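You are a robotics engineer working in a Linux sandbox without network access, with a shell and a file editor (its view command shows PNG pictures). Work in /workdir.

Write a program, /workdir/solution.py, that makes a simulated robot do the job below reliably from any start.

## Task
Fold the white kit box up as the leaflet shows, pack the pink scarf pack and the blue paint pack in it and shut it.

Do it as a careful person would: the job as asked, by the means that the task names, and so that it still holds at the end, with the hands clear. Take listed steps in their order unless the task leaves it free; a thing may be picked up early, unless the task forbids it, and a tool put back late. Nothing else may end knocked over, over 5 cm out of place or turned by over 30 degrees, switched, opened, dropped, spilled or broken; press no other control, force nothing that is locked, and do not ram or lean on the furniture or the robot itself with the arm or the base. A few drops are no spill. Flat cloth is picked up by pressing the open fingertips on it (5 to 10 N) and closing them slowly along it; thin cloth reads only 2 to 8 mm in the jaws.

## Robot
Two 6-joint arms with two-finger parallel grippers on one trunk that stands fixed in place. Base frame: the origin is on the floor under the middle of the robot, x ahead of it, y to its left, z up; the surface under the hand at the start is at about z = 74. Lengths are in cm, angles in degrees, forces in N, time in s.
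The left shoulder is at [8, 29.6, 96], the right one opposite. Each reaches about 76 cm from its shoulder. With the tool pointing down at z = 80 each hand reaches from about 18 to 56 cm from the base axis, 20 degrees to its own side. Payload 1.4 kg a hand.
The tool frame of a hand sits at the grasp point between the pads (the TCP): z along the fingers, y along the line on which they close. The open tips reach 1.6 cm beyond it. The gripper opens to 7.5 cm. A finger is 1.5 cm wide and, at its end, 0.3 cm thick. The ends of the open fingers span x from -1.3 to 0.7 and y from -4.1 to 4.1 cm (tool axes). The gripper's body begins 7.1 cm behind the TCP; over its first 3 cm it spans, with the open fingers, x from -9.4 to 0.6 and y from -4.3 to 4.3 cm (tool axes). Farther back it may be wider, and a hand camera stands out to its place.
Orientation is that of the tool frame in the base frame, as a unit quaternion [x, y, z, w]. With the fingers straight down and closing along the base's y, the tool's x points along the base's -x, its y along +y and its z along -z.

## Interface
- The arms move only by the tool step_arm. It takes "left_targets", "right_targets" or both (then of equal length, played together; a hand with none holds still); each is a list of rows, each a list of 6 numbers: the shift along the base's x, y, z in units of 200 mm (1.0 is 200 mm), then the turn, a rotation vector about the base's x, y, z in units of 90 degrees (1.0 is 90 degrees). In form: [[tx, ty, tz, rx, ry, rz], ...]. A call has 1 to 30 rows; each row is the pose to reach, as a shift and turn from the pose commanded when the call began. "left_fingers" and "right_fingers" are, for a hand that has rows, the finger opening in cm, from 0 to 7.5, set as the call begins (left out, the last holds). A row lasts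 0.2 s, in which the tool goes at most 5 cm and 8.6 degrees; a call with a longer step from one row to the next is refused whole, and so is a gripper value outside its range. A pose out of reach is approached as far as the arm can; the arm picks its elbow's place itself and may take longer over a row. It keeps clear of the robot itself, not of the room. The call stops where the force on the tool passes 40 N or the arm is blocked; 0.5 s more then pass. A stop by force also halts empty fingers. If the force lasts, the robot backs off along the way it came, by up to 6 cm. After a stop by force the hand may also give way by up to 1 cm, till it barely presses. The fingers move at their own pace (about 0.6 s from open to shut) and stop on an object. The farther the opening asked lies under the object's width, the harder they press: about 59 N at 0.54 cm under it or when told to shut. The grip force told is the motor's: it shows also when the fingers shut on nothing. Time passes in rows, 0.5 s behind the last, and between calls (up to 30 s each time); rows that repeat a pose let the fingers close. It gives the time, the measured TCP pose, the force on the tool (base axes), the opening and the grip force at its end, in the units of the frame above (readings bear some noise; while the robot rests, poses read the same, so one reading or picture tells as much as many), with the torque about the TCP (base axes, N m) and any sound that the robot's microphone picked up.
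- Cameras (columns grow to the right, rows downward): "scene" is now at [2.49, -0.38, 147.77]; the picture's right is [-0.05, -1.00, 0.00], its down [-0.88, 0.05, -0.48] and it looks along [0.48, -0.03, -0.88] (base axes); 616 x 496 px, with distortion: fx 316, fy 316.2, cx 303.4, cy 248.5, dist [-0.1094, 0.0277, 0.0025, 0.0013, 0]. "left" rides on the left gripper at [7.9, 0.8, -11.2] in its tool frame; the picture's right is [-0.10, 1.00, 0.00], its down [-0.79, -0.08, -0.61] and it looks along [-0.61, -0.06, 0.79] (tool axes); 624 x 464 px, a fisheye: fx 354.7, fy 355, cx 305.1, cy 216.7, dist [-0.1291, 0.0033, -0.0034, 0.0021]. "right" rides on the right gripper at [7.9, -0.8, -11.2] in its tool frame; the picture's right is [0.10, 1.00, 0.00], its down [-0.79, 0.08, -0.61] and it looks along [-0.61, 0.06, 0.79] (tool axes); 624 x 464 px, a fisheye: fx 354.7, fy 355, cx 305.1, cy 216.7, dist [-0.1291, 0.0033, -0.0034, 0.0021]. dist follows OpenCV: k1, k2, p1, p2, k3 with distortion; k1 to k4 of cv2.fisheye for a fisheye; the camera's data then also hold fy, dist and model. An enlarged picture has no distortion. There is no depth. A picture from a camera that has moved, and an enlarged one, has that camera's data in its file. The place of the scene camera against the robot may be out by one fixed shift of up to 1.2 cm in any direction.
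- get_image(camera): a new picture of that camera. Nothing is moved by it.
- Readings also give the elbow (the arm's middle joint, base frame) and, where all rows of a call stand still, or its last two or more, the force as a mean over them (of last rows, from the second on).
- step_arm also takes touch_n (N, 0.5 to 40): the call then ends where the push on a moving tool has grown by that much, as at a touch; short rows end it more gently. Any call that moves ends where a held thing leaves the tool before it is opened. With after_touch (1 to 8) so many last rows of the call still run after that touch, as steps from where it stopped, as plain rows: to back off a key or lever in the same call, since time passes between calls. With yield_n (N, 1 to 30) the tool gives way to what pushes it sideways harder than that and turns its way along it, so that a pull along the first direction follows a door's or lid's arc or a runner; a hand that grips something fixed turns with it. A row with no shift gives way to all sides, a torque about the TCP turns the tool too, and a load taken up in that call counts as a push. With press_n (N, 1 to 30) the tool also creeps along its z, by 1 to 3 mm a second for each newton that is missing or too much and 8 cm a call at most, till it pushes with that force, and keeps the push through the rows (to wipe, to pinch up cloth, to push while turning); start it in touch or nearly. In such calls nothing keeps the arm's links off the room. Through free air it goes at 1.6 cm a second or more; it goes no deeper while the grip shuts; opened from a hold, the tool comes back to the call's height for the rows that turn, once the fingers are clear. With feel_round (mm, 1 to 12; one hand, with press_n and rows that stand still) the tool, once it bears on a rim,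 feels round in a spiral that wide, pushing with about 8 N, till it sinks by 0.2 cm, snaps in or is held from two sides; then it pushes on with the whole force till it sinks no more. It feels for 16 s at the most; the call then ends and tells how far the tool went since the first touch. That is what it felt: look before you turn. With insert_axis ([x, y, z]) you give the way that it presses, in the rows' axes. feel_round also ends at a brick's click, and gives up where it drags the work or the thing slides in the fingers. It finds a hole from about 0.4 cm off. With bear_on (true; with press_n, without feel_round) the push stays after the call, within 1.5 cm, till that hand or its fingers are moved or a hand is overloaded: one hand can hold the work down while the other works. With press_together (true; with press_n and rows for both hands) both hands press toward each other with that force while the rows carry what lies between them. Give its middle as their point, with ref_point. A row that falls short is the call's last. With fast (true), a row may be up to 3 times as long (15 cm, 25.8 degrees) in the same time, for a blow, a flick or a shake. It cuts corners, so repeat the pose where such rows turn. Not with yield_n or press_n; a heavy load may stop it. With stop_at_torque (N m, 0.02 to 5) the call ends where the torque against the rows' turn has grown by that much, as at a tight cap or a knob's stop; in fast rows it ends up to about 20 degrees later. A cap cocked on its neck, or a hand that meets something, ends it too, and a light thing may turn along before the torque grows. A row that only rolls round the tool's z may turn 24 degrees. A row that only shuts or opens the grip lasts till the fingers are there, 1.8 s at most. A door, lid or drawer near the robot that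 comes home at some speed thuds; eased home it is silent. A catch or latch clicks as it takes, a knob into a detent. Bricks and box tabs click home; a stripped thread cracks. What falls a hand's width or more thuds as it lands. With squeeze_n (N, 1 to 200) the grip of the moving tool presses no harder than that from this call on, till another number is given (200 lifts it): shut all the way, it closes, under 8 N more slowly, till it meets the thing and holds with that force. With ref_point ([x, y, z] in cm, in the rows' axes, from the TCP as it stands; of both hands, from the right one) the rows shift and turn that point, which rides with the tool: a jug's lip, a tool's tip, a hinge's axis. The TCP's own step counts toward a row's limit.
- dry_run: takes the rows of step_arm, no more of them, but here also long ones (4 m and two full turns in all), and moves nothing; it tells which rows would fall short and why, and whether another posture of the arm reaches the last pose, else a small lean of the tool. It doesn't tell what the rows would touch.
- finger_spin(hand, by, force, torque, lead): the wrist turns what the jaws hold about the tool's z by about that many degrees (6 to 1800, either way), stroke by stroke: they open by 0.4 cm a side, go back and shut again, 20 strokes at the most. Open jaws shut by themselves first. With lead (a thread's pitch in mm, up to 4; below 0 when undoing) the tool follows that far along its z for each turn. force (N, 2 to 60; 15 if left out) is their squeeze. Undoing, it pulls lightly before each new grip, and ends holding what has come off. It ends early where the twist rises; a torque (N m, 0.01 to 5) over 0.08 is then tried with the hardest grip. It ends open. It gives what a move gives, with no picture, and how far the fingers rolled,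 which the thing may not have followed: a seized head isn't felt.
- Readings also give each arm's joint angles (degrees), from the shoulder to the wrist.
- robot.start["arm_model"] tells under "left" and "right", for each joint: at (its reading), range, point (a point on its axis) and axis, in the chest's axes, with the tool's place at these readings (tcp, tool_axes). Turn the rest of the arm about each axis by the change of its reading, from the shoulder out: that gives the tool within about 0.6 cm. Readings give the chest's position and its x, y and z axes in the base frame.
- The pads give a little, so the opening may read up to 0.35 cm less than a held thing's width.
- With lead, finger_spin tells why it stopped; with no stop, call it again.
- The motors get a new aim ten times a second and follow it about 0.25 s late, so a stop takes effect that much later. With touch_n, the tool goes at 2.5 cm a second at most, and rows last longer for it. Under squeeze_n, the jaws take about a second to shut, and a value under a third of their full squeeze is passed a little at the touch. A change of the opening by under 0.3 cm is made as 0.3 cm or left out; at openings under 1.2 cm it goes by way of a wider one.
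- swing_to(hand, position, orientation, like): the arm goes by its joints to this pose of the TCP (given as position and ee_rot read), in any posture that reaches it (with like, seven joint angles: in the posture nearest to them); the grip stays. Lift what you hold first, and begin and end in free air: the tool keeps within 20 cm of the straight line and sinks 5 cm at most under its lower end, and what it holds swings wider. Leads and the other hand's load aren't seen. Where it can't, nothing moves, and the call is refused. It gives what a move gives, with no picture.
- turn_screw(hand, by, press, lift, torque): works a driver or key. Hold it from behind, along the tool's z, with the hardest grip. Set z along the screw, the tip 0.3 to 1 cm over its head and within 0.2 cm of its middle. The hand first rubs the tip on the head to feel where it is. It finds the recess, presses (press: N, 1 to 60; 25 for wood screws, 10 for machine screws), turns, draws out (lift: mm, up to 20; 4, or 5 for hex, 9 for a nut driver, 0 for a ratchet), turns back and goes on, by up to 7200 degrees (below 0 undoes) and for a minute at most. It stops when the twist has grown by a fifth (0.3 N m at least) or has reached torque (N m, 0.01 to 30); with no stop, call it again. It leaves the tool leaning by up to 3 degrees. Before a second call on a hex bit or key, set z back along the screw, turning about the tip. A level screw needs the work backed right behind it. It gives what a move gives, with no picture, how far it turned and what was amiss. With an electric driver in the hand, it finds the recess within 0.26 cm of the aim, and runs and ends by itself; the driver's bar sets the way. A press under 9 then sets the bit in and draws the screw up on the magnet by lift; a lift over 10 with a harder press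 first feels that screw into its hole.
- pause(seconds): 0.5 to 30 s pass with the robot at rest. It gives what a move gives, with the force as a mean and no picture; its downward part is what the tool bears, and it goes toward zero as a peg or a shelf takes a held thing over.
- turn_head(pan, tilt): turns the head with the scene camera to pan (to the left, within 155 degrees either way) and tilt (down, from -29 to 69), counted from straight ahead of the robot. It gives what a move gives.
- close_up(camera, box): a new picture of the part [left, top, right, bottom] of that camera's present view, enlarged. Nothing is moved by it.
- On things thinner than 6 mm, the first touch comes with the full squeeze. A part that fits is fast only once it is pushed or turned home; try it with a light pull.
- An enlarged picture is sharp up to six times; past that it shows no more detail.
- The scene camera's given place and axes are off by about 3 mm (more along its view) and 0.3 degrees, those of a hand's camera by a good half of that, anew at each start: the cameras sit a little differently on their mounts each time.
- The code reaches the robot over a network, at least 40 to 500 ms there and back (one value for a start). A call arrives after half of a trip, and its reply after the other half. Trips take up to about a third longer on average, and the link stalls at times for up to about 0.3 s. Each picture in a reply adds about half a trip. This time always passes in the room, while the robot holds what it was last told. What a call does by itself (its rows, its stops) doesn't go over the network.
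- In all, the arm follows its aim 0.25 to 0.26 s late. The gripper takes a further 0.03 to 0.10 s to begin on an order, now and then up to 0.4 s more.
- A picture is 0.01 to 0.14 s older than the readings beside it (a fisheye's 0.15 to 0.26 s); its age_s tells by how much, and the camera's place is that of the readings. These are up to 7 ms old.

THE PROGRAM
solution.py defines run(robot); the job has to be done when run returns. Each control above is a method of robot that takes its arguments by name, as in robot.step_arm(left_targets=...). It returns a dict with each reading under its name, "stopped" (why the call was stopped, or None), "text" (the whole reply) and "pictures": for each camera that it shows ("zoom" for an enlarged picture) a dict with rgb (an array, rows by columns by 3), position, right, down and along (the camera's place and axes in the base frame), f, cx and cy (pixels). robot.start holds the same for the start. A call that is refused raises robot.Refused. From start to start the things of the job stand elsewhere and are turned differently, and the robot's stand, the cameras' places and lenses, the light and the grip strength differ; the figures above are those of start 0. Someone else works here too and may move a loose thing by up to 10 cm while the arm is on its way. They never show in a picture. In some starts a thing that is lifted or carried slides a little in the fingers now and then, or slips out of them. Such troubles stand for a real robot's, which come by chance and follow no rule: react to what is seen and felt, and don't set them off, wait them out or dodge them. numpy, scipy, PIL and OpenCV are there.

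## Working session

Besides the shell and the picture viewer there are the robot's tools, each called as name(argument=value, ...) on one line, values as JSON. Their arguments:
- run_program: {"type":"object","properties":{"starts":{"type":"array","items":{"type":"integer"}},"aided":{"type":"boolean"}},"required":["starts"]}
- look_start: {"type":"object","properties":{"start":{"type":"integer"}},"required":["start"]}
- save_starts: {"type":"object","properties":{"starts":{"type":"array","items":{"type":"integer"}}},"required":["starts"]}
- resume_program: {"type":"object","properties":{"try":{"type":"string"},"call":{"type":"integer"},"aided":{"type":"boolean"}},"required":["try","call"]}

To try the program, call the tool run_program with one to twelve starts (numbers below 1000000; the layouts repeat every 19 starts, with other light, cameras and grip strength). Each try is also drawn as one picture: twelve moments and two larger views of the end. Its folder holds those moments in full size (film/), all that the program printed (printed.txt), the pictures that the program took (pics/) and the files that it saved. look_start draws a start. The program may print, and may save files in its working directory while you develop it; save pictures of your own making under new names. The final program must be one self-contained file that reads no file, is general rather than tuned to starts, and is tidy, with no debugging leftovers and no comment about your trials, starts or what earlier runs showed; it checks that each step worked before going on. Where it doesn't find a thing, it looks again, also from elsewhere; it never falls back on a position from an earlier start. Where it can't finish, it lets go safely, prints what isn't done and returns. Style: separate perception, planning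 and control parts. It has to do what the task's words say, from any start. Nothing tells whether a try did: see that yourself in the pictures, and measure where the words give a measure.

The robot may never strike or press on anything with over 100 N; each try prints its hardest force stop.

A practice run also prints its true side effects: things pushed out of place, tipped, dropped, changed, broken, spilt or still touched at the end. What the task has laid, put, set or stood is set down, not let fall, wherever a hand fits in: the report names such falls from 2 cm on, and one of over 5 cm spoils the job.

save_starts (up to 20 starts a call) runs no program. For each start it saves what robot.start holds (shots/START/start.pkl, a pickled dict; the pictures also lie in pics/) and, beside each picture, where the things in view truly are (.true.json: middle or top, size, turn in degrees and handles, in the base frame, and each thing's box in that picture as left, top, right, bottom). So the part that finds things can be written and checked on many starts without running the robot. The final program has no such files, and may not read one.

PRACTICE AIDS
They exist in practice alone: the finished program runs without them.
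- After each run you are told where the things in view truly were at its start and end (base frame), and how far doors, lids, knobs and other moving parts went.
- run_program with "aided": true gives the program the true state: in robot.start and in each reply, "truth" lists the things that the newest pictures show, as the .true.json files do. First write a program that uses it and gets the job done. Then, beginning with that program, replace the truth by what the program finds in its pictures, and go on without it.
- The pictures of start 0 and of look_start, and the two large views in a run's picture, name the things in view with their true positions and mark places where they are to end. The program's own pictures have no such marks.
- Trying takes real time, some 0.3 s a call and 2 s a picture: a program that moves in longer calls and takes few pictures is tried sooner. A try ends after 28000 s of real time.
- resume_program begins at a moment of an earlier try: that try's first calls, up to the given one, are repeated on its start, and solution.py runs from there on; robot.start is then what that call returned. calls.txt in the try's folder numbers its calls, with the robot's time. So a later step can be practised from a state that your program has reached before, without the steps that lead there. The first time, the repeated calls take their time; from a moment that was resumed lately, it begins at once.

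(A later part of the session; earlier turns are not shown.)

```bash
cd /workdir; sed -n 480,1037p src/5_steps.py
```

```text
        for push in (10, 16, 21, 26, 30):
            if hand.arms.clicks() < TABS:
                hand.go(pushing(self.clamp(straddle, height), 3 * X - push * Z), 0, squeeze_n=10, step=1, wait=2)
        hand.go(self.clamp(straddle, hand.tip()[2]), 0, step=1)
        hand.go(self.clamp(straddle, hand.tip()[2]), 5, wait=3)
        hand.go(self.clamp(straddle, 9))


class LockFront(Step):
    """Presses the top of the rolled front wall, so that its tabs sit right home in the base."""

    def __str__(self):
        return "press the front wall's tabs home"

    def ways(self, scene, box):
        ways = []
        for hand, v, sideways, yaw, pitch in itertools.product(SIGN, (0, -3, 3), (0, -10, 10), range(0, 360, 30), (0, 10)):
            top = Pose(np.array([7.7, v, 5.65]), rot(X, sideways) @ down(yaw, pitch))
            ways.append(Way(hand, [top, raised(top, 4), pushing(top, -15 * Z)],
                            .3 * abs(v) + .3 * abs(sideways) + .4 * pitch + 7 * abs(sin(yaw)), top.point, 0))
        return ways

    def outcome(self, progress):
        return progress._replace(box=progress.box.folded(LOCKED), locked=True, tries=progress.tries + Counter([str(self)]))

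    def doubts(self, box):
        return [front_states()]

    def perform(self, eyes, way):
        hand, (top, above, _) = Hand(eyes, way.hand, eyes.scene.box), way.poses
        hand.approach(above, 0)
        hand.go(raised(top, -.6), step=1, wait=1)
        for push in (6, 13, 20, 27, 33):
            if push <= 20 or eyes.arms.clicks() < TABS:
                hand.go(pushing(raised(top, -.4), -push * Z), step=1, wait=1)
        hand.go([top, above], step=1.5)


# ---------------------------------------------------------------------------------------- packs

class PutPack(Step):
    """Takes a pack by its long sides and sets it down in the box."""
    HALVES = ([(u, 0, 90) for u in (-3.4, -3.1, -2.8)], [(u, 0, 90) for u in (2.2, 2.5, 2.8, 3.1)],
              [(-.5, v, 0) for v in (3.2, 3.6, 4)], [(-.5, -v, 0) for v in (3.2, 3.6, 4)])
    HEIGHT = 6.5

    def __init__(self, name):
        self.pack = name

    def __str__(self):
        return f'pack the {self.pack}'

    def grasp(self, pack, flip, pitch, offset):
        return in_world(pack, Pose(offset * heading(flip) + (pack.floor + .45 + .7 * sin(abs(pitch))) * Z, down(flip, pitch)))

    def grasps(self, scene):
        """The best grasps (cost, ease, hand, flip, pitch, offset) with which the pack can be taken where it lies."""
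        pack, best = scene.packs[self.pack], []
        points = np.r_[scene.box.rim(1.), scene.loose_points(self.pack)]
        for hand, flip in itertools.product(SIGN, (0, 180)):
            grasps = []
            for pitch, offset in itertools.product(range(-10, 36, 5), (0, -2.5, 2.5)):
                pose = self.grasp(pack, flip, pitch, offset)
                ease = scene.ease(hand, *stacked([pose, raised(pose, self.HEIGHT)])).min()
                if ease > FAIR and hand_gap(pose.point, pose.axes, self.spread(pack), points) > 0:
                    grasps.append((.25 * abs(pitch) + 2 * abs(offset), ease, hand, flip, pitch, offset))
            best += sorted(grasps, key=lambda grasp: grasp[0] - 2 * min(grasp[1], 12))[:5]
        return best

    def spread(self, pack):
        """The opening with which the fingers come down beside a pack."""
        return pack.size[1] + 1.2 if pack.floor else 7.4

    def ways(self, scene, box):
        ways, others = [], [pack for name, pack in scene.packed.items() if name != self.pack]
        points = np.concatenate([box.local(box.rim(1.))] + [pack.rim() - TABLE * Z for pack in others])
        opening = PACK_SIZES[self.pack][1] + .8
        grasps = self.grasps(scene) if self.pack in scene.packs else []
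        for (cost, ease, hand, *grasp), half, half_turn in itertools.product(grasps, self.HALVES, (0, 180)):
            slots = [Pack(self.pack, u, v, yaw + half_turn, CARD) for u, v, yaw in half]
            poses = [raised(self.grasp(slot, *grasp), -TABLE) for slot in slots if all(packs_apart(slot, other) for other in others)]
            gaps = [min(.4, hand_gap(pose.point, pose.axes, opening, points)) + .01 * norm(pose.point) for pose in poses]
            if max(gaps, default=-1) > 0:
                pose = poses[np.argmax(gaps)]
                ways.append(Way(hand, [pose, raised(pose, self.HEIGHT)], cost - 10 * max(gaps) + 3 * abs(sin(half[0][2])),
                                pose.point, opening, grasp=grasp, limit=ease))
        return ways

    def outcome(self, progress):
        return progress._replace(packed=progress.packed | {self.pack})

    def perform(self, eyes, way):
        scene, table = eyes.scene, Placed(0, 0, 0)
        pack, hand = scene.packs[self.pack], Hand(eyes, way.hand, table)
        grasp, width = raised(self.grasp(pack, *way.grasp), -TABLE), pack.size[1]
        hand.travel(raised(grasp, self.HEIGHT), self.spread(pack))
        eyes.check_pack(way.hand, pack)
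        hand.go(grasp, step=2)
        hand.go(grasp, 0, squeeze_n=10, wait=7)
        hand.expect_grip(width - .8, width + .5)
        scene.carried = pack
        try:
            hand.go(raised(grasp, self.HEIGHT), step=2)
            hand.frame = scene.box
            hand.approach(way.poses[1], None)
            hand.expect_grip(width - .8, width + .5)
            hand.go(way.poses[0], step=1.5)
        except Retry:
            if hand.opening() > width - .8:
                hand.frame = table
                hand.travel(raised(grasp, self.HEIGHT))
                hand.go(grasp, step=1.5)
            raise
        finally:
            scene.carried = None
        hand.grip(way.opening)
        hand.go(raised(way.poses[0], self.HEIGHT), step=2)


class DrawPack(Step):
    """Draws a pack that is hard to grasp to a better place, with shut fingertips pressed on it."""
    PUSH, DRAG = 5, 2

    def __init__(self, name):
        self.pack = name

    def __str__(self):
        return f'draw the {self.pack} nearer'

    def handiness(self, scene, centres, yaws):
        """How easily a pack could be grasped at these places."""
        best = np.full(len(centres), -99.)
        for hand, flip, pitch in itertools.product(SIGN, (0, 180), (0, 10, 20)):
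            axes = down(yaws + flip, pitch)
            ease = np.minimum(*(scene.ease(hand, centres + up * Z - axes @ TIP, axes) for up in (.6, 7)))
            best = np.maximum(best, np.minimum(ease, 16) - .2 * pitch)
        return best

    def shifts(self, scene, box, pack):
        """The best free straight paths for the pack, with their costs and how handy it lies after them."""
        shifts = np.array([far * heading(bearing) for far, bearing in itertools.product(range(4, 25, 2), range(0, 360, 10))])
        stops = pack.origin + shifts[:, None] * np.linspace(0, 1, 6)[:, None]
        things = np.r_[box.rim(), scene.loose_points(self.pack)]
        room = np.minimum(norm((stops[..., None, :] - things)[..., :2]).min(-1) - 6.5, -outside(scene.table, stops) - 5)
        if scene.leaflet:
            room = np.minimum(room, scene.leaflet.gap(stops) - 6.5)
        yaws = np.full(len(shifts), pack.yaw), atan(shifts[:, 1], shifts[:, 0])
        values = sum(self.handiness(scene, stops[:, -1], yaw) for yaw in yaws) / 2        # it may swing into line
        costs = .3 * norm(shifts) - values + 2 * np.maximum(0, 2 - room[:, -1])
        gain = values - self.handiness(scene, pack.origin[None], yaws[0][:1])
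        usable = np.flatnonzero((room.min(1) >= np.minimum(room[:, 0] - .3, 0)) & (gain > 3))
        return [(shifts[k], costs[k], values[k]) for k in usable[np.argsort(costs[usable])][:12]]

    def ways(self, scene, box):
        ways, pack = [], scene.packs[self.pack]
        if self.handiness(scene, pack.origin[None], np.array([pack.yaw]))[0] > GOOD:
            return ways
        things = np.r_[box.rim(1.), scene.loose_points(self.pack)]
        for (shift, cost, value), hand, offset in itertools.product(self.shifts(scene, box, pack), SIGN, (-3.5, 0, 3.5)):
            start = pack.world([offset, 0, pack.size[2] + .3])
            behind = max(0, (pack.origin - start) @ unit(shift))
            for pitch, spin in itertools.product(range(0, 66, 8), (0, -45, 45, -90, 90)):
                axes = down(atan(*(start - shoulder(hand))[1::-1]), pitch) @ rot(Z, spin)
                poses = [Pose(point, axes) for point in (start, start + 5 * Z, start + shift, start + shift + 5 * Z)]
                if (scene.ease(hand, *stacked(poses)).min() > FAIR
                        and hand_gap(np.linspace(start, start + shift, 4), axes, 0, things).min() > .8):
                    ways.append(Way(hand, [in_frame(box, pose) for pose in poses],
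                                    2 * cost + .1 * pitch + .03 * abs(spin) + 3 * behind, opening=0,
                                    limit=30 if value > GOOD else FAIR))
        return ways

    def perform(self, eyes, way):
        hand, (start, above, goal, over) = Hand(eyes, way.hand, eyes.scene.box), way.poses
        hand.travel(above, 0)
        eyes.check_pack(way.hand, eyes.scene.packs[self.pack])
        hand.go(raised(start, .3), step=2)
        hand.go(pushing(start, -self.PUSH * Z), step=.7)
        force = self.DRAG * unit(goal.point - start.point) - self.PUSH * Z
        hand.go([Pose(point, start.axes, force) for point in np.linspace(start.point, goal.point, 6)], step=1.5)
        hand.go([goal, over], step=1.5)


# ------------------------------------------------------------------------------------------ lid

def on_lid(wall, lid, along, inside=0.):
    """The point so far along the lid from its crease and so far in from its middle plane."""
    slope = 180 - wall - lid
    return (np.array([-HALF_DEPTH, 0, CARD / 2]) + WALL * rising(180 - wall) + along * rising(slope)
            + inside * rising(slope - 90))


class Fork:
    """Poses of a hand astride the locked front wall; leaning outward, its inner finger is a ramp for the flap."""

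    def __init__(self, flip, pitch, v):
        self.flip, self.pitch, self.v = flip, pitch, v

    def clamp(self, force=NO_FORCE):
        return Pose(np.array([7.81, self.v, 3.4]), leaning(0, self.flip, self.pitch), force)

    def opening(self, lean):
        return (1.05 + .9 * sin(lean)) / cos(lean)

    def ramp(self, lean, force=NO_FORCE):
        axes = leaning(-lean, self.flip, self.pitch)
        return Pose(np.array([7.35, self.v, 5.36]) - .9 * rising(90 - lean), axes, force,
                    TIP - self.flip * self.opening(lean) / 2 * Y)

    def take(self, hand):
        hand.approach(raised(self.clamp(), 5), 3.2)
        hand.go(self.clamp(), step=2)
        hand.grip(0, 50, 6)
        hand.expect_grip(.5, 1.4)
        hand.go(self.clamp(-6 * Z), step=1)


class LidStep(Step):
    """A step on the lid, with the other hand on the front wall."""

    def ways(self, scene, box):
        return [Way(hand, self.key_poses(box, flip, pitch, v), .5 * abs(pitch) + .5 * abs(v), self.feet(v), 1,
                    flip=flip, pitch=pitch, v=v)
                for hand, flip, pitch, v in itertools.product(SIGN, (1, -1), (-10, 0, 10, 20, 30), (0, -3, 3))]

    def roles(self, scene, box, hand):
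        forks = [Fork(*setting) for setting in itertools.product((1, -1), (-10, 0, 10, 20), (0, -2, 2, -4, 4))]
        ways = [Way(hand, self.fork_poses(fork), .7 * abs(fork.pitch) + .5 * abs(fork.v), 8 * X, 2, fork=fork) for fork in forks]
        return [(spare_box(ways, box, carried_by('front wall') + carried_by('back wall') + FRONT_EARS), slice(None))]

    def doubts(self, box):
        return [[{'back wall': wall, 'lid': lid} for wall in range(0, 96, 5) for lid in range(-4, 97, 5)], angles_of('flap')]


class RaiseLid(LidStep):
    """Lifts the lid by its flap, so that a finger fits behind it."""
    TOP = 66

    def __str__(self):
        return 'raise the lid'

    def feet(self, v):
        return [np.zeros(3)]

    def carry(self, flip, pitch, v, angle, pull=0.):
        axes = leaning(-.22 * angle, flip, pitch)
        return Pose(on_lid(.6 * angle, .4 * angle, LID) + v * Y - 1.5 * axes[:, 2], axes, pull * rising(180 - .9 * angle))

    def key_poses(self, box, flip, pitch, v):
        poses = [self.carry(flip, pitch, v, angle) for angle in (0, 24, self.TOP)]
        return [poses[0], raised(poses[0], 5), raised(poses[1], 5), poses[2]]

    def fork_poses(self, fork):
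        return [raised(fork.clamp(), 5)] + [fork.clamp()] * 3

    def folds(self, box):
        return {'back wall': 14, 'lid': 2}

    def perform(self, eyes, way):
        box, fork = eyes.scene.box, way.helpers[0].fork
        holder, hand = Hand(eyes, OTHER[way.hand], box), Hand(eyes, way.hand, box)

        def carry(angle, pull=0.):
            return self.carry(way.flip, way.pitch, way.v, angle, pull)

        start = box['back wall'] + box['lid']
        astride = Pose(on_lid(box['back wall'], box['lid'], LID) + [-.65, way.v, 1.55], carry(0).axes)
        fork.take(holder)
        hand.approach(raised(astride, 5.3), 4)
        hand.go(astride, step=2)
        hand.go(carry(start), 0, squeeze_n=30, wait=6)
        hand.expect_grip(.1, .8)
        hand.go([carry(angle, 3) for angle in np.linspace(start, self.TOP, 7)[1:]], step=2)
        hand.dwell()
        hand.go([carry(angle) for angle in np.linspace(self.TOP, 24, 5)[1:]], step=2)
        hand.grip(3)
        hand.go(drawn_back(carry(24), 5), step=2)
        hand.park()
        holder.go(fork.clamp(), 3, wait=2)
        holder.go(raised(fork.clamp(), 5))


class ShutLid(LidStep):
    """Swings the lid over from behind, while the other hand guides the flap in behind the front wall."""
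    SWING = ((52, 18), (60, 22), (68, 24), (78, 26), (88, 28), (90, 30))

    def __str__(self):
        return 'shut the lid'

    def feet(self, v):
        return [np.zeros(3), 7 * X]

    def hook(self, flip, pitch, v, wall, lid, lean, depth, gap=0.):
        """Shut fingers laid behind the lid's far crease, reaching so deep past it."""
        axes = leaning(lean, flip, pitch)
        return Pose(on_lid(wall, lid, LID + .1, -.1) + v * Y + depth * rising(lean - 90) - (.7 + gap) * rising(lean), axes)

    def push(self, flip, pitch, v, wall, lid, force=0.):
        return Pose(on_lid(wall, lid, 11, -.35) + v * Y, leaning(28, flip, pitch), force * rising(90 - wall - lid))

    def key_poses(self, box, flip, pitch, v):
        wall, lid = box['back wall'], box['lid']
        return ([self.hook(flip, pitch, v, wall, lid, 12, depth, 2) for depth in (-6, 3.2)]
                + [self.hook(flip, pitch, v, 44, 14, 28, 4.2)]
                + [self.push(flip, pitch, v, *angles) for angles in ((68, 24), (90, 30), (90, 63), (90, 79), (90, 90))])

    def fork_poses(self, fork):
        return ([raised(fork.clamp(), 5)] + [fork.clamp()] * 4
                + [fork.ramp(45), fork.ramp(17), drawn_back(fork.ramp(24), 7)])

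    def folds(self, box):
        return {'back wall': 89, 'lid': 92, 'flap': 88}

    def perform(self, eyes, way):
        box, fork, stance = eyes.scene.box, way.helpers[0].fork, (way.flip, way.pitch, way.v)
        guide, hand = Hand(eyes, OTHER[way.hand], box), Hand(eyes, way.hand, box)

        def together(lid, force, pose, opening=None, **options):
            eyes.arms.move({hand.name: [self.push(*stance, 90, lid, force)], guide.name: [pose]}, {guide.name: opening},
                           box, swing=4, **options)

        wall, lid = box['back wall'], box['lid']
        fork.take(guide)
        hand.approach(self.hook(*stance, wall, lid, 12, -6, 2), 0)
        hand.go(self.hook(*stance, wall, lid, 12, 3.2, 2), step=2.5)
        hand.go(self.hook(*stance, wall, lid, 20, 3.2), step=1)
        hand.go([self.hook(*stance, wall + (44 - wall) * k, lid + (14 - lid) * k, 20 + 8 * k, 3.2 + k)
                 for k in (.25, .5, .75, 1)], step=1.5)
        hand.go([self.push(*stance, *angles, 1.3) for angles in self.SWING], step=1.5)
        guide.go(fork.clamp(), 1.5, wait=2)
        guide.go([fork.ramp(lean, -X) for lean in (10, 25)], fork.opening(25), step=1.5, swing=5)
        guide.go(fork.ramp(45, -X), fork.opening(45), step=1.5, swing=5)
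        hand.go([self.push(*stance, 90, lid, 2) for lid in (40, 50, 62)], step=1.5)
        for lid, force, lean in ((63, 2, 30), (65, 2, 15), (72, 4, 17), (79, 4, 24)):
            together(lid, force, fork.ramp(lean, -3 * X), fork.opening(lean), step=1, wait=1, squeeze_n=10)
        together(84, 5, drawn_back(fork.ramp(24), 2.5), step=.5)
        guide.go(drawn_back(fork.ramp(24), 7))
        hand.go(self.push(*stance, 90, 90, 10), step=1)
        hand.dwell()
        hand.go([self.push(*stance, 90, 90), raised(self.push(*stance, 90, 90), 6)], step=1)


# ------------------------------------------------------------------------------ sliding the box

class Slide(Step):
    """Slides the box to a place where the hands reach what comes next."""

    def __str__(self):
        return 'slide the box'

    def ways(self, scene, box):
        grips = []
        for (side, sign), u, yaw, pitch in itertools.product(SIDES.items(), (-4, 0, 4), (0, 180), (-15, 0, 15, 30)):
            lean = rot(X, sign * (box[f'{side} side'] - 90))
            if box[f'{side} side'] > 60:
                grips.append((Pose(np.array([u, sign * HALF_WIDTH, CARD / 2]) + 2.8 * lean[:, 2], lean @ down(yaw, pitch)),
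                              .2 * abs(pitch) + .4 * abs(u), 3.5))
        if scene.locked:
            grips += [(Fork(flip, pitch, v).clamp(), .2 * abs(pitch) + .4 * abs(v), 3.5)
                      for flip, pitch, v in itertools.product((1, -1), (-15, 0, 15, 30), (-3, 0, 3))]
        ways = [Way(hand, [pose, raised(pose, 5)], cost, opening=opening) for pose, cost, opening in grips for hand in SIGN]
        if not scene.packed:
            presses = [Way(hand, [pose, raised(pose, 7)], 12 + .3 * abs(pitch), pose.point, 7.4)
                       for hand, u, yaw, pitch in itertools.product(SIGN, (-4, 0), range(0, 360, 30), (0, 15))
                       for pose in [Pose(np.array([u, 0, CARD]), down(yaw, pitch))]]
            ways += [way for way in spare_box(presses, box) if way.cost < 17]
        return ways

    def way_to(self, scene, grips, place, least):
        """The best of these grips that can be kept all the way to the place."""
        box = scene.box
        path = np.linspace([box.x, box.y, box.yaw], place, 7)
        for grip, ease in zip(grips, scene.rate(grips, path).min(0)):
            tcp, axes = stacked([in_world(box.at(*stop), grip.poses[0]) for stop in path])
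            if (ease >= least and abs(np.diff(scene.joints(grip.hand, tcp, axes), axis=0)).max() < 60
                    and hand_gap(tcp + axes @ TIP, axes, grip.opening, scene.loose_points()).min() > 1):
                grip.path = path
                return grip
        return None

    def perform(self, eyes, way):
        scene, grip, pressed = eyes.scene, way.poses[0], way.opening > 7
        hand, stops = Hand(eyes, way.hand, scene.box), [scene.box.at(*stop) for stop in way.path]
        hand.approach(way.poses[1], way.opening)
        hand.go(grip, step=2)
        if pressed:
            hand.go(pushing(grip, -8 * Z), step=1)
            drag = 2.5 * unit(stops[-1].world(grip.point) - stops[0].world(grip.point))
            path = [pushing(in_world(stop, grip), drag - 8 * Z) for stop in stops]
        else:
            hand.grip(0, 40, 6)
            hand.expect_grip(.1, 1.4)
            path = [in_world(stop, raised(grip, .2)) for stop in stops]
        hand.frame = scene.box = stops[-1]
        eyes.arms.move({way.hand: path}, step=1.5, swing=3)
        hand.go(grip, step=1)
        hand.grip(way.opening)
        hand.go(way.poses[1])


# ====================================================================================== the job

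def due_steps(progress):
    """The steps that may be done next, in the leaflet's order; none when the box is packed and shut."""
    box = progress.box

    def first_of(*stages):
        return next((steps for steps in stages if steps), [])

    def stand(name, least, beyond):
        overfold = Overfold(name, beyond)
        lifted = box[name] >= min(18 + 6 * progress.tries[str(overfold)], 30)
        return [] if box[name] >= least else [overfold if lifted else Lift(name)]

    def short_of_square(step):
        """The step, if its crease is short of square; the oftener it has been tried, the less is asked."""
        return [step] if box[step.name] < 85 - progress.tries[str(step)] else []

    def square(name, least, beyond):
        return stand(name, least, beyond) or short_of_square(FoldAstride(name))

    def side(name):
        free = max(box[NAMES[k]] for k in carried_by(name)[1:]) < 30
        return square(name, 68, 48) if free else stand(name, 58, 48)

    def ears(end):
        steps = []
        for name in (f'{side} {end} ear' for side in SIDES):
            steps += [FoldEar(name, 114)] if box[name] < 45 else short_of_square(FoldEar(name, 150))
        return steps

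    pressed = progress.tries[str(LockFront())]
    if not progress.locked:
        if box['front wall'] > 84 and curl(box) > 150 and pressed <= progress.tries[str(RollFront())]:
            return [LockFront()]
        if box['front wall'] + curl(box) > 66:
            return [RollFront()]
        lift = [Lift('wall top')] if front_edge(box)[2] < .8 else []
        return first_of(side('right side') + side('left side'), ears('back') + (lift or ears('front')), [RaiseFront()])
    if not pressed:
        return [LockFront()]
    if box['back wall'] > 83 and box['back wall'] + box['lid'] > 174:
        return []
    if on_lid(box['back wall'], box['lid'], LID)[2] > 3.5 and len(progress.packed) == len(PACK_SIZES):
        return [ShutLid()]
    return first_of(ears('back'), [PutPack(name) for name in PACK_SIZES if name not in progress.packed],
                    stand('flap', 52, 32) + square('right wing', 55, 32) + square('left wing', 55, 32), [RaiseLid()])


class Job:
    """Looks, chooses the next step, does it and looks again, till the box is shut."""
    TRIES = 9

    def __init__(self, robot):
        self.robot, self.scene = robot, Scene()
        self.arms = Arms(robot, self.scene)
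        self.eyes = Eyes(self.arms)
        self.tries, self.last = Counter(), None

    def progress(self):
        return Progress(self.scene.box, self.scene.locked, frozenset(self.scene.packed), self.tries)

    def agenda(self, step):
        """This step and those that should follow, each with the box as it should be by then."""
        progress, agenda = self.progress(), []
        while step and len(agenda) < 12:
            agenda.append((step, progress.box))
            progress = step.outcome(progress)
            step = next(iter(due_steps(progress)), None)
        return agenda

    def plan(self, steps):
        """One of these steps with a way of doing it, or else a slide of the box that allows one."""
        scene, slide = self.scene, Slide()
        options = [(GOOD, False), (GOOD, True), (FAIR, False), (FAIR, True)]
        if isinstance(self.last, Slide):
            options[1:3] = options[2:0:-1]
        if steps[0].pack:
            steps = [step for put in steps for step in (DrawPack(put.pack), put)]
        for (least, sliding), step in itertools.product(options, steps):
            if sliding and isinstance(step, DrawPack):
                continue
            way = scene.better_place(self.agenda(step), slide, least) if sliding else scene.choose(step, scene.box, least)
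            if way:
                return slide if sliding else step, way
        raise Trouble(f'no way was found to {steps[0]}')

    def clear_hands(self):
        """Takes both hands off the work, the higher one first."""
        hands = sorted(SIGN, key=lambda hand: -self.arms.pose(hand).point[2])
        for hand in hands * 2:
            with suppress(Retry, self.robot.Refused):
                self.arms.withdraw(hand)
        return all(self.arms.parked.values())

    def prepare(self):
        for hand in SIGN:
            self.arms.park(hand)
        self.eyes.survey()
        for hand in SIGN:
            for _ in range(3):
                before = self.scene.box
                calibrated = self.eyes.calibrate(hand)
                self.eyes.look(before)
                if calibrated and norm(self.scene.box.rim() - before.rim()).max() < .5:
                    break
            else:
                raise Trouble(f'the {hand} arm could not be calibrated')

    def attempt(self, step, way):
        """Does a step and measures what came of it."""
        scene, before, folds, failed = self.scene, self.scene.box, {}, False
        try:
            step.perform(self.eyes, way)
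            folds = step.outcome(self.progress()).box.angles
            for hand in SIGN:
                self.arms.park(hand)
        except (Retry, self.robot.Refused) as reason:
            print(f'{step}: {reason}; looking again')
            failed = True
            if not self.clear_hands():
                raise Trouble('the hands could not be drawn back') from reason
        if not scene.locked and self.arms.clicks() >= TABS:
            scene.locked = True
            self.eyes.look(scene.box.folded(LOCKED))
        else:
            self.eyes.look(scene.box.folded(folds), step.doubts(scene.box))
        gains = [scene.box[name] - before[name] for name in step.folds(before)]
        if norm(scene.box.origin - before.origin) + .3 * abs(scene.box.yaw - before.yaw) > 2:
            scene.failures.clear()
        elif failed or gains and sum(gains) < 1:
            scene.failures.append((str(step), way))

    def finish(self):
        while True:
            steps = due_steps(self.progress())
            if not steps:
                return
            if steps[0].pack or (self.last and self.last.pack):
                self.eyes.look_at_packs()
                steps = due_steps(self.progress())
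            step, way = self.plan(steps)
            self.tries[str(step)] += 1
            if self.tries[str(step)] > self.TRIES * (1 + isinstance(step, Slide)):
                raise Trouble(f'could not {step}')
            self.attempt(step, way)
            self.last = step


def run(robot):
    job = Job(robot)
    try:
        job.prepare()
        job.finish()
        print('The box is folded, packed and shut.')
    except (Trouble, Retry, robot.Refused) as trouble:
        job.clear_hands()
        left = [str(step) for step, _ in job.agenda(due_steps(job.progress())[0])] if job.scene.box else ['the whole job']
        print(f'Stopped: {trouble}. Not done: {", ".join(left)}.')
```

```bash
cd /workdir; cat src/4_control.py
```

```text
# ====================================================================================== control

class Arms:
    """Moves the hands along true poses, allowing for the arms' errors and their softness."""

    def __init__(self, robot, scene):
        self.robot, self.scene, self.reading = robot, scene, robot.start
        self.command = {hand: self.read(hand) for hand in SIGN}
        self.parked, self.adrift = dict.fromkeys(SIGN, False), set()
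        self.heard = ''

    def call(self, control, **arguments):
        reply = getattr(self.robot, control)(**arguments)
        if 'left_position' in reply:
            self.reading = reply
        self.heard += ' '.join(line for line in reply['text'].splitlines() if line.startswith('heard'))
        return reply

    def clicks(self):
        return self.heard.count('click')

    def read(self, hand):
        return (np.array(self.reading[f'{hand}_position'], float),
                Rotation.from_quat(self.reading[f'{hand}_ee_rot']).as_matrix())

    def joints(self, hand):
        return inverse(hand, *self.read(hand))

    def opening(self, hand):
        return self.reading[f'{hand}_gripper_width']

    def pose(self, hand):
        """Where the middle of the fingertips truly is."""
        tcp, axes = self.scene.errors[hand].true_pose(self.joints(hand))
        return Pose(tcp + axes @ TIP, axes)

    def aim(self, hand, pose):
        """The pose to command so that the hand takes this true pose and exerts its force."""
        q = self.scene.errors[hand].joints_for(pose.point - pose.axes @ pose.at, pose.axes)
        if joint_margin(q) < -3:
            raise Retry('a pose is out of reach')
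        return forward(hand, np.clip(give(hand, q, pose.force, pose.at)[0], JOINT_MIN + .5, JOINT_MAX - .5))[:2]

    def rows(self, paths, step, swing):
        """Cuts the hands' paths into rows of at most so many cm and degrees."""
        paths = {hand: [self.command[hand]] + path for hand, path in paths.items()}
        rows = {hand: [] for hand in paths}
        for k in range(1, len(next(iter(paths.values())))):
            moves = {hand: (path[k][0] - path[k - 1][0], turn_vector(path[k][1] @ path[k - 1][1].T))
                     for hand, path in paths.items()}
            count = int(max(max(norm(shift) / step, norm(spin) / swing) for shift, spin in moves.values()) + .9999)
            for (hand, (shift, spin)), share in itertools.product(moves.items(), np.linspace(0, 1, max(count, 1) + 1)[1:]):
                rows[hand].append((paths[hand][k - 1][0] + share * shift, turn(share * spin) @ paths[hand][k - 1][1]))
        return rows

    def play(self, paths, openings=None, step=4., swing=8., wait=0, **options):
        """Plays commanded poses for one or both hands; `wait` rows more let the fingers close."""
        rows = {hand: path + path[-1:] * wait for hand, path in self.rows(paths, step, swing).items()}
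        fingers = {f'{hand}_fingers': float(np.clip(opening, 0, 7.5))
                   for hand, opening in (openings or {}).items() if opening is not None}
        self.parked.update(dict.fromkeys(paths, False))
        for first in range(0, len(next(iter(rows.values()))), 20):
            targets = {f'{hand}_targets': [
                np.r_[(tcp - self.command[hand][0]) / 20, turn_vector(axes @ self.command[hand][1].T) / 90].tolist()
                for tcp, axes in path[first:first + 20]] for hand, path in rows.items()}
            reply = self.call('step_arm', **targets, **fingers, **options)
            short = [hand for hand in SIGN if reply['stopped'] or f'{hand} hand out of reach' in reply['text']]
            self.command.update({hand: path[first:first + 20][-1] for hand, path in rows.items()})
            self.command.update({hand: self.read(hand) for hand in short})
            if short:
                self.adrift.update(short)
                for hand in short:
                    with suppress(self.robot.Refused):
                        self.settle(hand)
                return reply['stopped'] or 'out of reach'
        return None

    def move(self, paths, openings=None, frame=None, **options):
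        """Moves hands along lists of true poses, given in a frame or else in the base frame."""
        paths = {hand: [self.aim(hand, in_world(frame, pose) if frame else pose) for pose in path]
                 for hand, path in paths.items()}
        holding = {hand: [self.command[hand]] for hand in SIGN if hand not in paths and not self.parked[hand]}
        stop = self.play(paths, openings, **options)
        for _ in range(2):
            if stop and 'left the' in stop and not self.scene.carried:        # a panel has turned in the fingers
                if holding:
                    self.play(holding, step=2)
                lead = next(iter(paths))
                tcp, axes = self.command[lead]
                nearest = int(np.argmin([norm(p - tcp) + norm(turn_vector(a @ axes.T)) / 10 for p, a in paths[lead]]))
                stop = self.play({hand: path[nearest:] for hand, path in paths.items()}, openings, **options)
        if stop and (stop != 'out of reach' or any(
                norm(self.command[hand][0] - path[-1][0]) > 1.5 for hand, path in paths.items())):
            raise Retry(stop)

    def grip(self, hand, opening, squeeze=200, wait=2):
        self.play({hand: [self.command[hand]]}, {hand: opening}, wait=wait, squeeze_n=squeeze)

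    def relax(self, hand):
        """Stops pressing."""
        self.play({hand: [self.read(hand)]}, step=1)

    def travel(self, hand, pose, opening=None, least_room=-.3):
        """Takes a hand through free air to a true pose."""
        goal = inverse(hand, *self.aim(hand, pose))
        start = np.clip(inverse(hand, *self.command[hand]), JOINT_MIN, JOINT_MAX)
        other = balls(forward(OTHER[hand], self.joints(OTHER[hand])))
        width = self.opening(hand) if opening is None else opening
        path, room = self.scene.route(hand, start, goal, width, other, self.scene.carried)
        if room < least_room:
            raise Retry('no clear path')
        stop = self.play({hand: list(zip(*forward(hand, path)[:2]))}, {hand: opening}, step=4.8, swing=8.4)
        if stop and (stop != 'out of reach' or norm(self.command[hand][0] - forward(hand, goal).tcp) > 1.5):
            raise Retry(stop)

    def park(self, hand):
        """Parks a hand; after a stop, when the command is known only roughly, it is given anew as a whole pose."""
        if not self.parked[hand]:
            self.travel(hand, PARK[hand], least_room=-2.5)
            self.parked[hand] = True
        if hand in self.adrift:
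            self.settle(hand)

    def settle(self, hand):
        """Gives a hand's command anew as a whole pose, since after a stop it is known only roughly."""
        tcp, axes = self.command[hand]
        self.call('swing_to', hand=hand, position=tcp.tolist(), orientation=Rotation.from_matrix(axes).as_quat().tolist(),
                  like=self.reading[f'{hand}_joint angles'])
        self.adrift.remove(hand)

    def withdraw(self, hand):
        """Lets go, stands the hand as upright as can be about its fingertips, lifts it and parks it."""
        if not self.parked[hand]:
            self.relax(hand)
            if .08 < self.opening(hand) < 6:
                self.grip(hand, self.opening(hand) + 2.5)
            point, axes = self.pose(hand)[:2]
            upright = unit(np.cross(axes[:, 2], -Z)) * np.degrees(np.arccos(np.clip(-axes[2, 2], -1, 1)))
            for rise, share in itertools.product((8, 5, 3), (1, .7, .4, 0)):
                poses = [Pose(point + up * Z, turn(share * upright) @ axes) for up in (1.5, rise)]
                if point[2] + rise < TABLE + 14 and self.scene.ease(hand, *stacked(poses)).min() > 0:
                    self.play({hand: [self.aim(hand, pose) for pose in poses]}, step=1.5, swing=6)
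                    break
        self.park(hand)


class Eyes:
    """Takes pictures and keeps the scene up to date."""
    HEAD_POSES = ((-8, 62), (-30, 58), (15, 58))

    def __init__(self, arms):
        self.arms, self.scene = arms, arms.scene
        self.correction, self.white, self.wide = np.zeros(6), {}, None

    def view(self, picture, camera='scene'):
        if camera != 'scene':
            view = View(picture, white=self.white.get(camera))
        else:
            shadows = np.concatenate([arm_shadow(hand, self.arms.joints(hand)) for hand in SIGN])
            view = View(picture, shadows, self.white.get(camera))
            view.shift(self.correction, view.position)
        self.white.setdefault(camera, view.white)
        return view

    def whole(self):
        self.wide = self.view(self.arms.call('get_image', camera='scene')['pictures']['scene'])
        return self.wide

    def zoom(self, points, margin=3.):
        """An enlarged scene picture that holds these points."""
        points = points[points[:, 0] > min(CHEST_FRONT + 2, points[:, 0].max() - 5)]
        pixels = self.wide.project(np.r_[points + margin * heading(45) * 1.4, points - margin * heading(45) * 1.4])
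        size = np.array(self.wide.table.shape[::-1])
        half = size / 2 * np.clip((np.ptp(pixels, axis=0) / size).max(), 1 / 6, 1)
        middle = np.clip((pixels.min(0) + pixels.max(0)) / 2, half, size - half)
        window = [int(k) for k in np.r_[middle - half, middle + half]]
        return self.view(self.arms.call('close_up', camera='scene', box=window)['pictures']['zoom'])

    def from_hand(self, hand):
        """A picture from a hand's camera, placed where that camera truly is."""
        view = self.view(self.arms.call('get_image', camera=hand)['pictures'][hand], hand)
        (tcp, axes), error, true = self.arms.read(hand), self.scene.errors[hand], self.arms.pose(hand)
        true_tcp, true_axes = true.point + true.axes @ (error.camera_shift - TIP), true.axes @ error.camera_turn
        view.shift(np.r_[true_tcp - tcp, turn_vector(true_axes @ axes.T)], tcp)
        return view, true_tcp, true_axes

    def search_box(self, box, yaws, panels=None):
        """Seeks a box folded like this one all over the table, judging by these panels."""
        top = TopView(self.whole())
        table = self.scene.table or top.borders([])
        if table is None:
            return None
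        places, best = search_box(top, table, box, yaws), None
        for _ in range(2):
            fits = [fit_box(top.view, place, (), (2, 1.5, 1, .6), panels) for place in places]
            best = max(fits, key=lambda fit: certainty(top.view, fit, panels))
            places = [best] + [box.at(best.x + x, best.y + y, best.yaw + yaw)
                               for x, y, yaw in itertools.product((-2, 2), (-1.5, 1.5), (-5, 5))]
        return best if certainty(top.view, best, panels) > .25 else None

    def survey(self):
        """Finds the blank, the table, the leaflet and the packs, and the scene camera's own error."""
        scene = self.scene
        for pan, tilt in self.HEAD_POSES:
            self.arms.call('turn_head', pan=pan, tilt=tilt)
            scene.box = self.search_box(Box(0, 0, 0), range(-180, 180, 4))
            if scene.box:
                break
        else:
            raise Trouble('the blank was not found')
        view = self.zoom(scene.box.rim())
        for reaches in ((1, .6), (.4, .3), (.2, .2)):
            scene.box = fit_box(view, scene.box, reaches=reaches)
            motion, scene.box = fit_scene_camera(view, scene.box, self.correction, reaches[-1])
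            self.correction = self.correction + motion
        self.look_round()

    def look_round(self):
        """Finds the table's borders, the leaflet and the packs that are not packed yet."""
        scene, top = self.scene, TopView(self.whole())
        if scene.table is None:
            scene.table = top.borders(scene.box.outlines())
        scene.leaflet = find_leaflet(top, scene.table, scene.box) or scene.leaflet
        for name in set(PACK_SIZES) - set(scene.packed):
            scene.packs.pop(name, None)
            pack, _ = find_pack(top.view, name)
            if pack:
                scene.packs[name] = pack

    def calibrate(self, hand):
        """Learns an arm's errors from its camera's pictures of the blank."""
        arms, scene, sightings = self.arms, self.scene, []
        picture, (tcp, axes) = arms.call('get_image', camera=hand)['pictures'][hand], arms.read(hand)
        camera = (np.array(picture['position']) - tcp) @ axes, np.array(picture['along']) @ axes
        for pose in scene.viewpoints(hand, camera, 14):
            try:
                arms.travel(hand, pose, 7.5)
            except Retry:
                continue
            view, tcp, axes = self.from_hand(hand)
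            sighting = sight_hand(view, scene.box, arms.joints(hand), tcp, axes, 3 if len(sightings) > 2 else 7.5)
            if sighting:
                sightings.append(sighting)
            if sighting and len(sightings) in (1, 3, 7):
                scene.errors[hand], _ = fit_arm(hand, sightings)
        arms.park(hand)
        if len(sightings) < 7:
            return False
        scene.errors[hand], misfits = fit_arm(hand, sightings)
        return np.median(misfits) < 5

    def relocate(self, box, steady):
        """Finds the box's place by these panels, near where it was or else anywhere."""
        def closely(box):
            view = self.zoom(box.rim())
            found = fit_box(view, box, reaches=(1.5, 1, .6, .3), panels=steady)
            return certainty(view, found, steady), view, found

        sightings = [closely(box)]
        for pan, tilt in self.HEAD_POSES[1:] + self.HEAD_POSES[:1]:
            if sightings[0][0] < .8:
                other = self.search_box(box, np.arange(box.yaw - 60, box.yaw + 61, 4), steady)
                sightings += [closely(other)] if other else []
            sureness, view, found = max(sightings, key=lambda sighting: sighting[0])
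            if sureness > .35:
                return view, found
            self.arms.call('turn_head', pan=pan, tilt=tilt)
        raise Trouble('the box was lost from sight')

    def look(self, box, doubts=()):
        """Measures the box, expected to be like this one; doubts are lists of angles among which to search."""
        scene = self.scene
        moved = {k for candidates in doubts for name in candidates[0] for k in carried_by(name)}
        view, box = self.relocate(box, [k for k in range(len(NAMES)) if k not in moved])
        for candidates in doubts:
            box = scan_creases(view, box, candidates)
        free = [name for name in NAMES[1:] if not (scene.locked and name in LOCKED)]
        box = fit_box(view, box, free, (.4, .3, .2))
        for name in free:
            share, count = match(view, box, [NAMES.index(name)])
            if share < .3 and count > 10 and name not in ('wall top', 'inner wall'):
                box = fit_box(view, scan_creases(view, box, angles_of(name), margin=6), [name], (.3, .2))
        scene.box = box

    def check_box(self, hand):
        """Makes sure that the box is still where it was seen."""
        box = self.scene.box
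        view = self.zoom(box.rim())
        if match(view, box)[1] < 60:
            view = self.from_hand(hand)[0]
        found = fit_box(view, box, reaches=(.5, .3))
        share, count = match(view, found)
        if count > 25 and (share < .45 or norm(found.rim() - box.rim()).mean() > .45):
            raise Retry('the box has been moved')

    def check_pack(self, hand, pack):
        """Makes sure that a pack under a hand is still where it was seen."""
        if not shows_pack(self.from_hand(hand)[0], pack):
            raise Retry(f'the {pack.name} has been moved')

    def look_at_packs(self):
        """Finds the packs, and tells those that lie well in the box from those that are loose."""
        scene, found = self.scene, {}
        for name in PACK_SIZES:
            for pan, tilt in self.HEAD_POSES[1:] + self.HEAD_POSES[:1]:
                pack, _ = find_pack(self.whole(), name)
                if pack:
                    break
                self.arms.call('turn_head', pan=pan, tilt=tilt)
            else:
                raise Trouble(f'the {name} was not found')
            inside = abs(scene.box.local(pack.origin)[:2]).max() < HALF_DEPTH
            found[name] = find_pack(self.zoom(pack.corners()), name, CARD * inside)[0] or pack
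        stowed = [Pack(name, *scene.box.local(pack.origin)[:2], pack.yaw - scene.box.yaw, pack.floor) for name, pack in found.items()]
        stowed = [pack for pack in stowed if well_packed(pack, slack=.6)]
        scene.packed = {pack.name: pack for pack in stowed if len(stowed) == len(found) or in_one_half(pack)}
        scene.packs = {name: pack for name, pack in found.items() if name not in scene.packed}


class Hand:
    """One hand at work in a frame."""

    def __init__(self, eyes, name, frame):
        self.eyes, self.arms, self.name, self.frame = eyes, eyes.arms, name, frame

    def opening(self):
        return self.arms.opening(self.name)

    def tip(self):
        return self.frame.local(self.arms.pose(self.name).point)

    def travel(self, pose, opening=None):
        self.arms.travel(self.name, in_world(self.frame, pose), opening)

    def approach(self, pose, opening):
        """Comes to a pose over the box and, unless the other hand holds it, looks whether the box is still there."""
        self.travel(pose, opening)
        if self.arms.parked[OTHER[self.name]]:
            self.eyes.check_box(self.name)

    def go(self, poses, opening=None, **options):
        self.arms.move({self.name: [poses] if isinstance(poses, Pose) else poses}, {self.name: opening},
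                       self.frame, **options)

    def sink_to(self, pose):
        """Goes down to a pose, making up for the friction that holds the fingertips back."""
        extra = 0.
        for _ in range(5):
            self.go(raised(pose, -extra), step=.8, wait=1)
            short = self.tip()[2] - centred(pose).point[2]
            if short < .17:
                return
            extra += min(.9 * short, 1.5)

    def grip(self, opening, squeeze=200, wait=2):
        self.arms.grip(self.name, opening, squeeze, wait)

    def expect_grip(self, least, most):
        if self.opening() > most:
            self.dwell(1)
        if not least <= self.opening() <= most:
            raise Retry(f'the {self.name} fingers read {self.opening():.2f} cm')

    def dwell(self, seconds=8):
        """Holds a crease bent, so that it takes more of the bend."""
        self.arms.call('pause', seconds=seconds)

    def park(self):
        self.arms.park(self.name)
```

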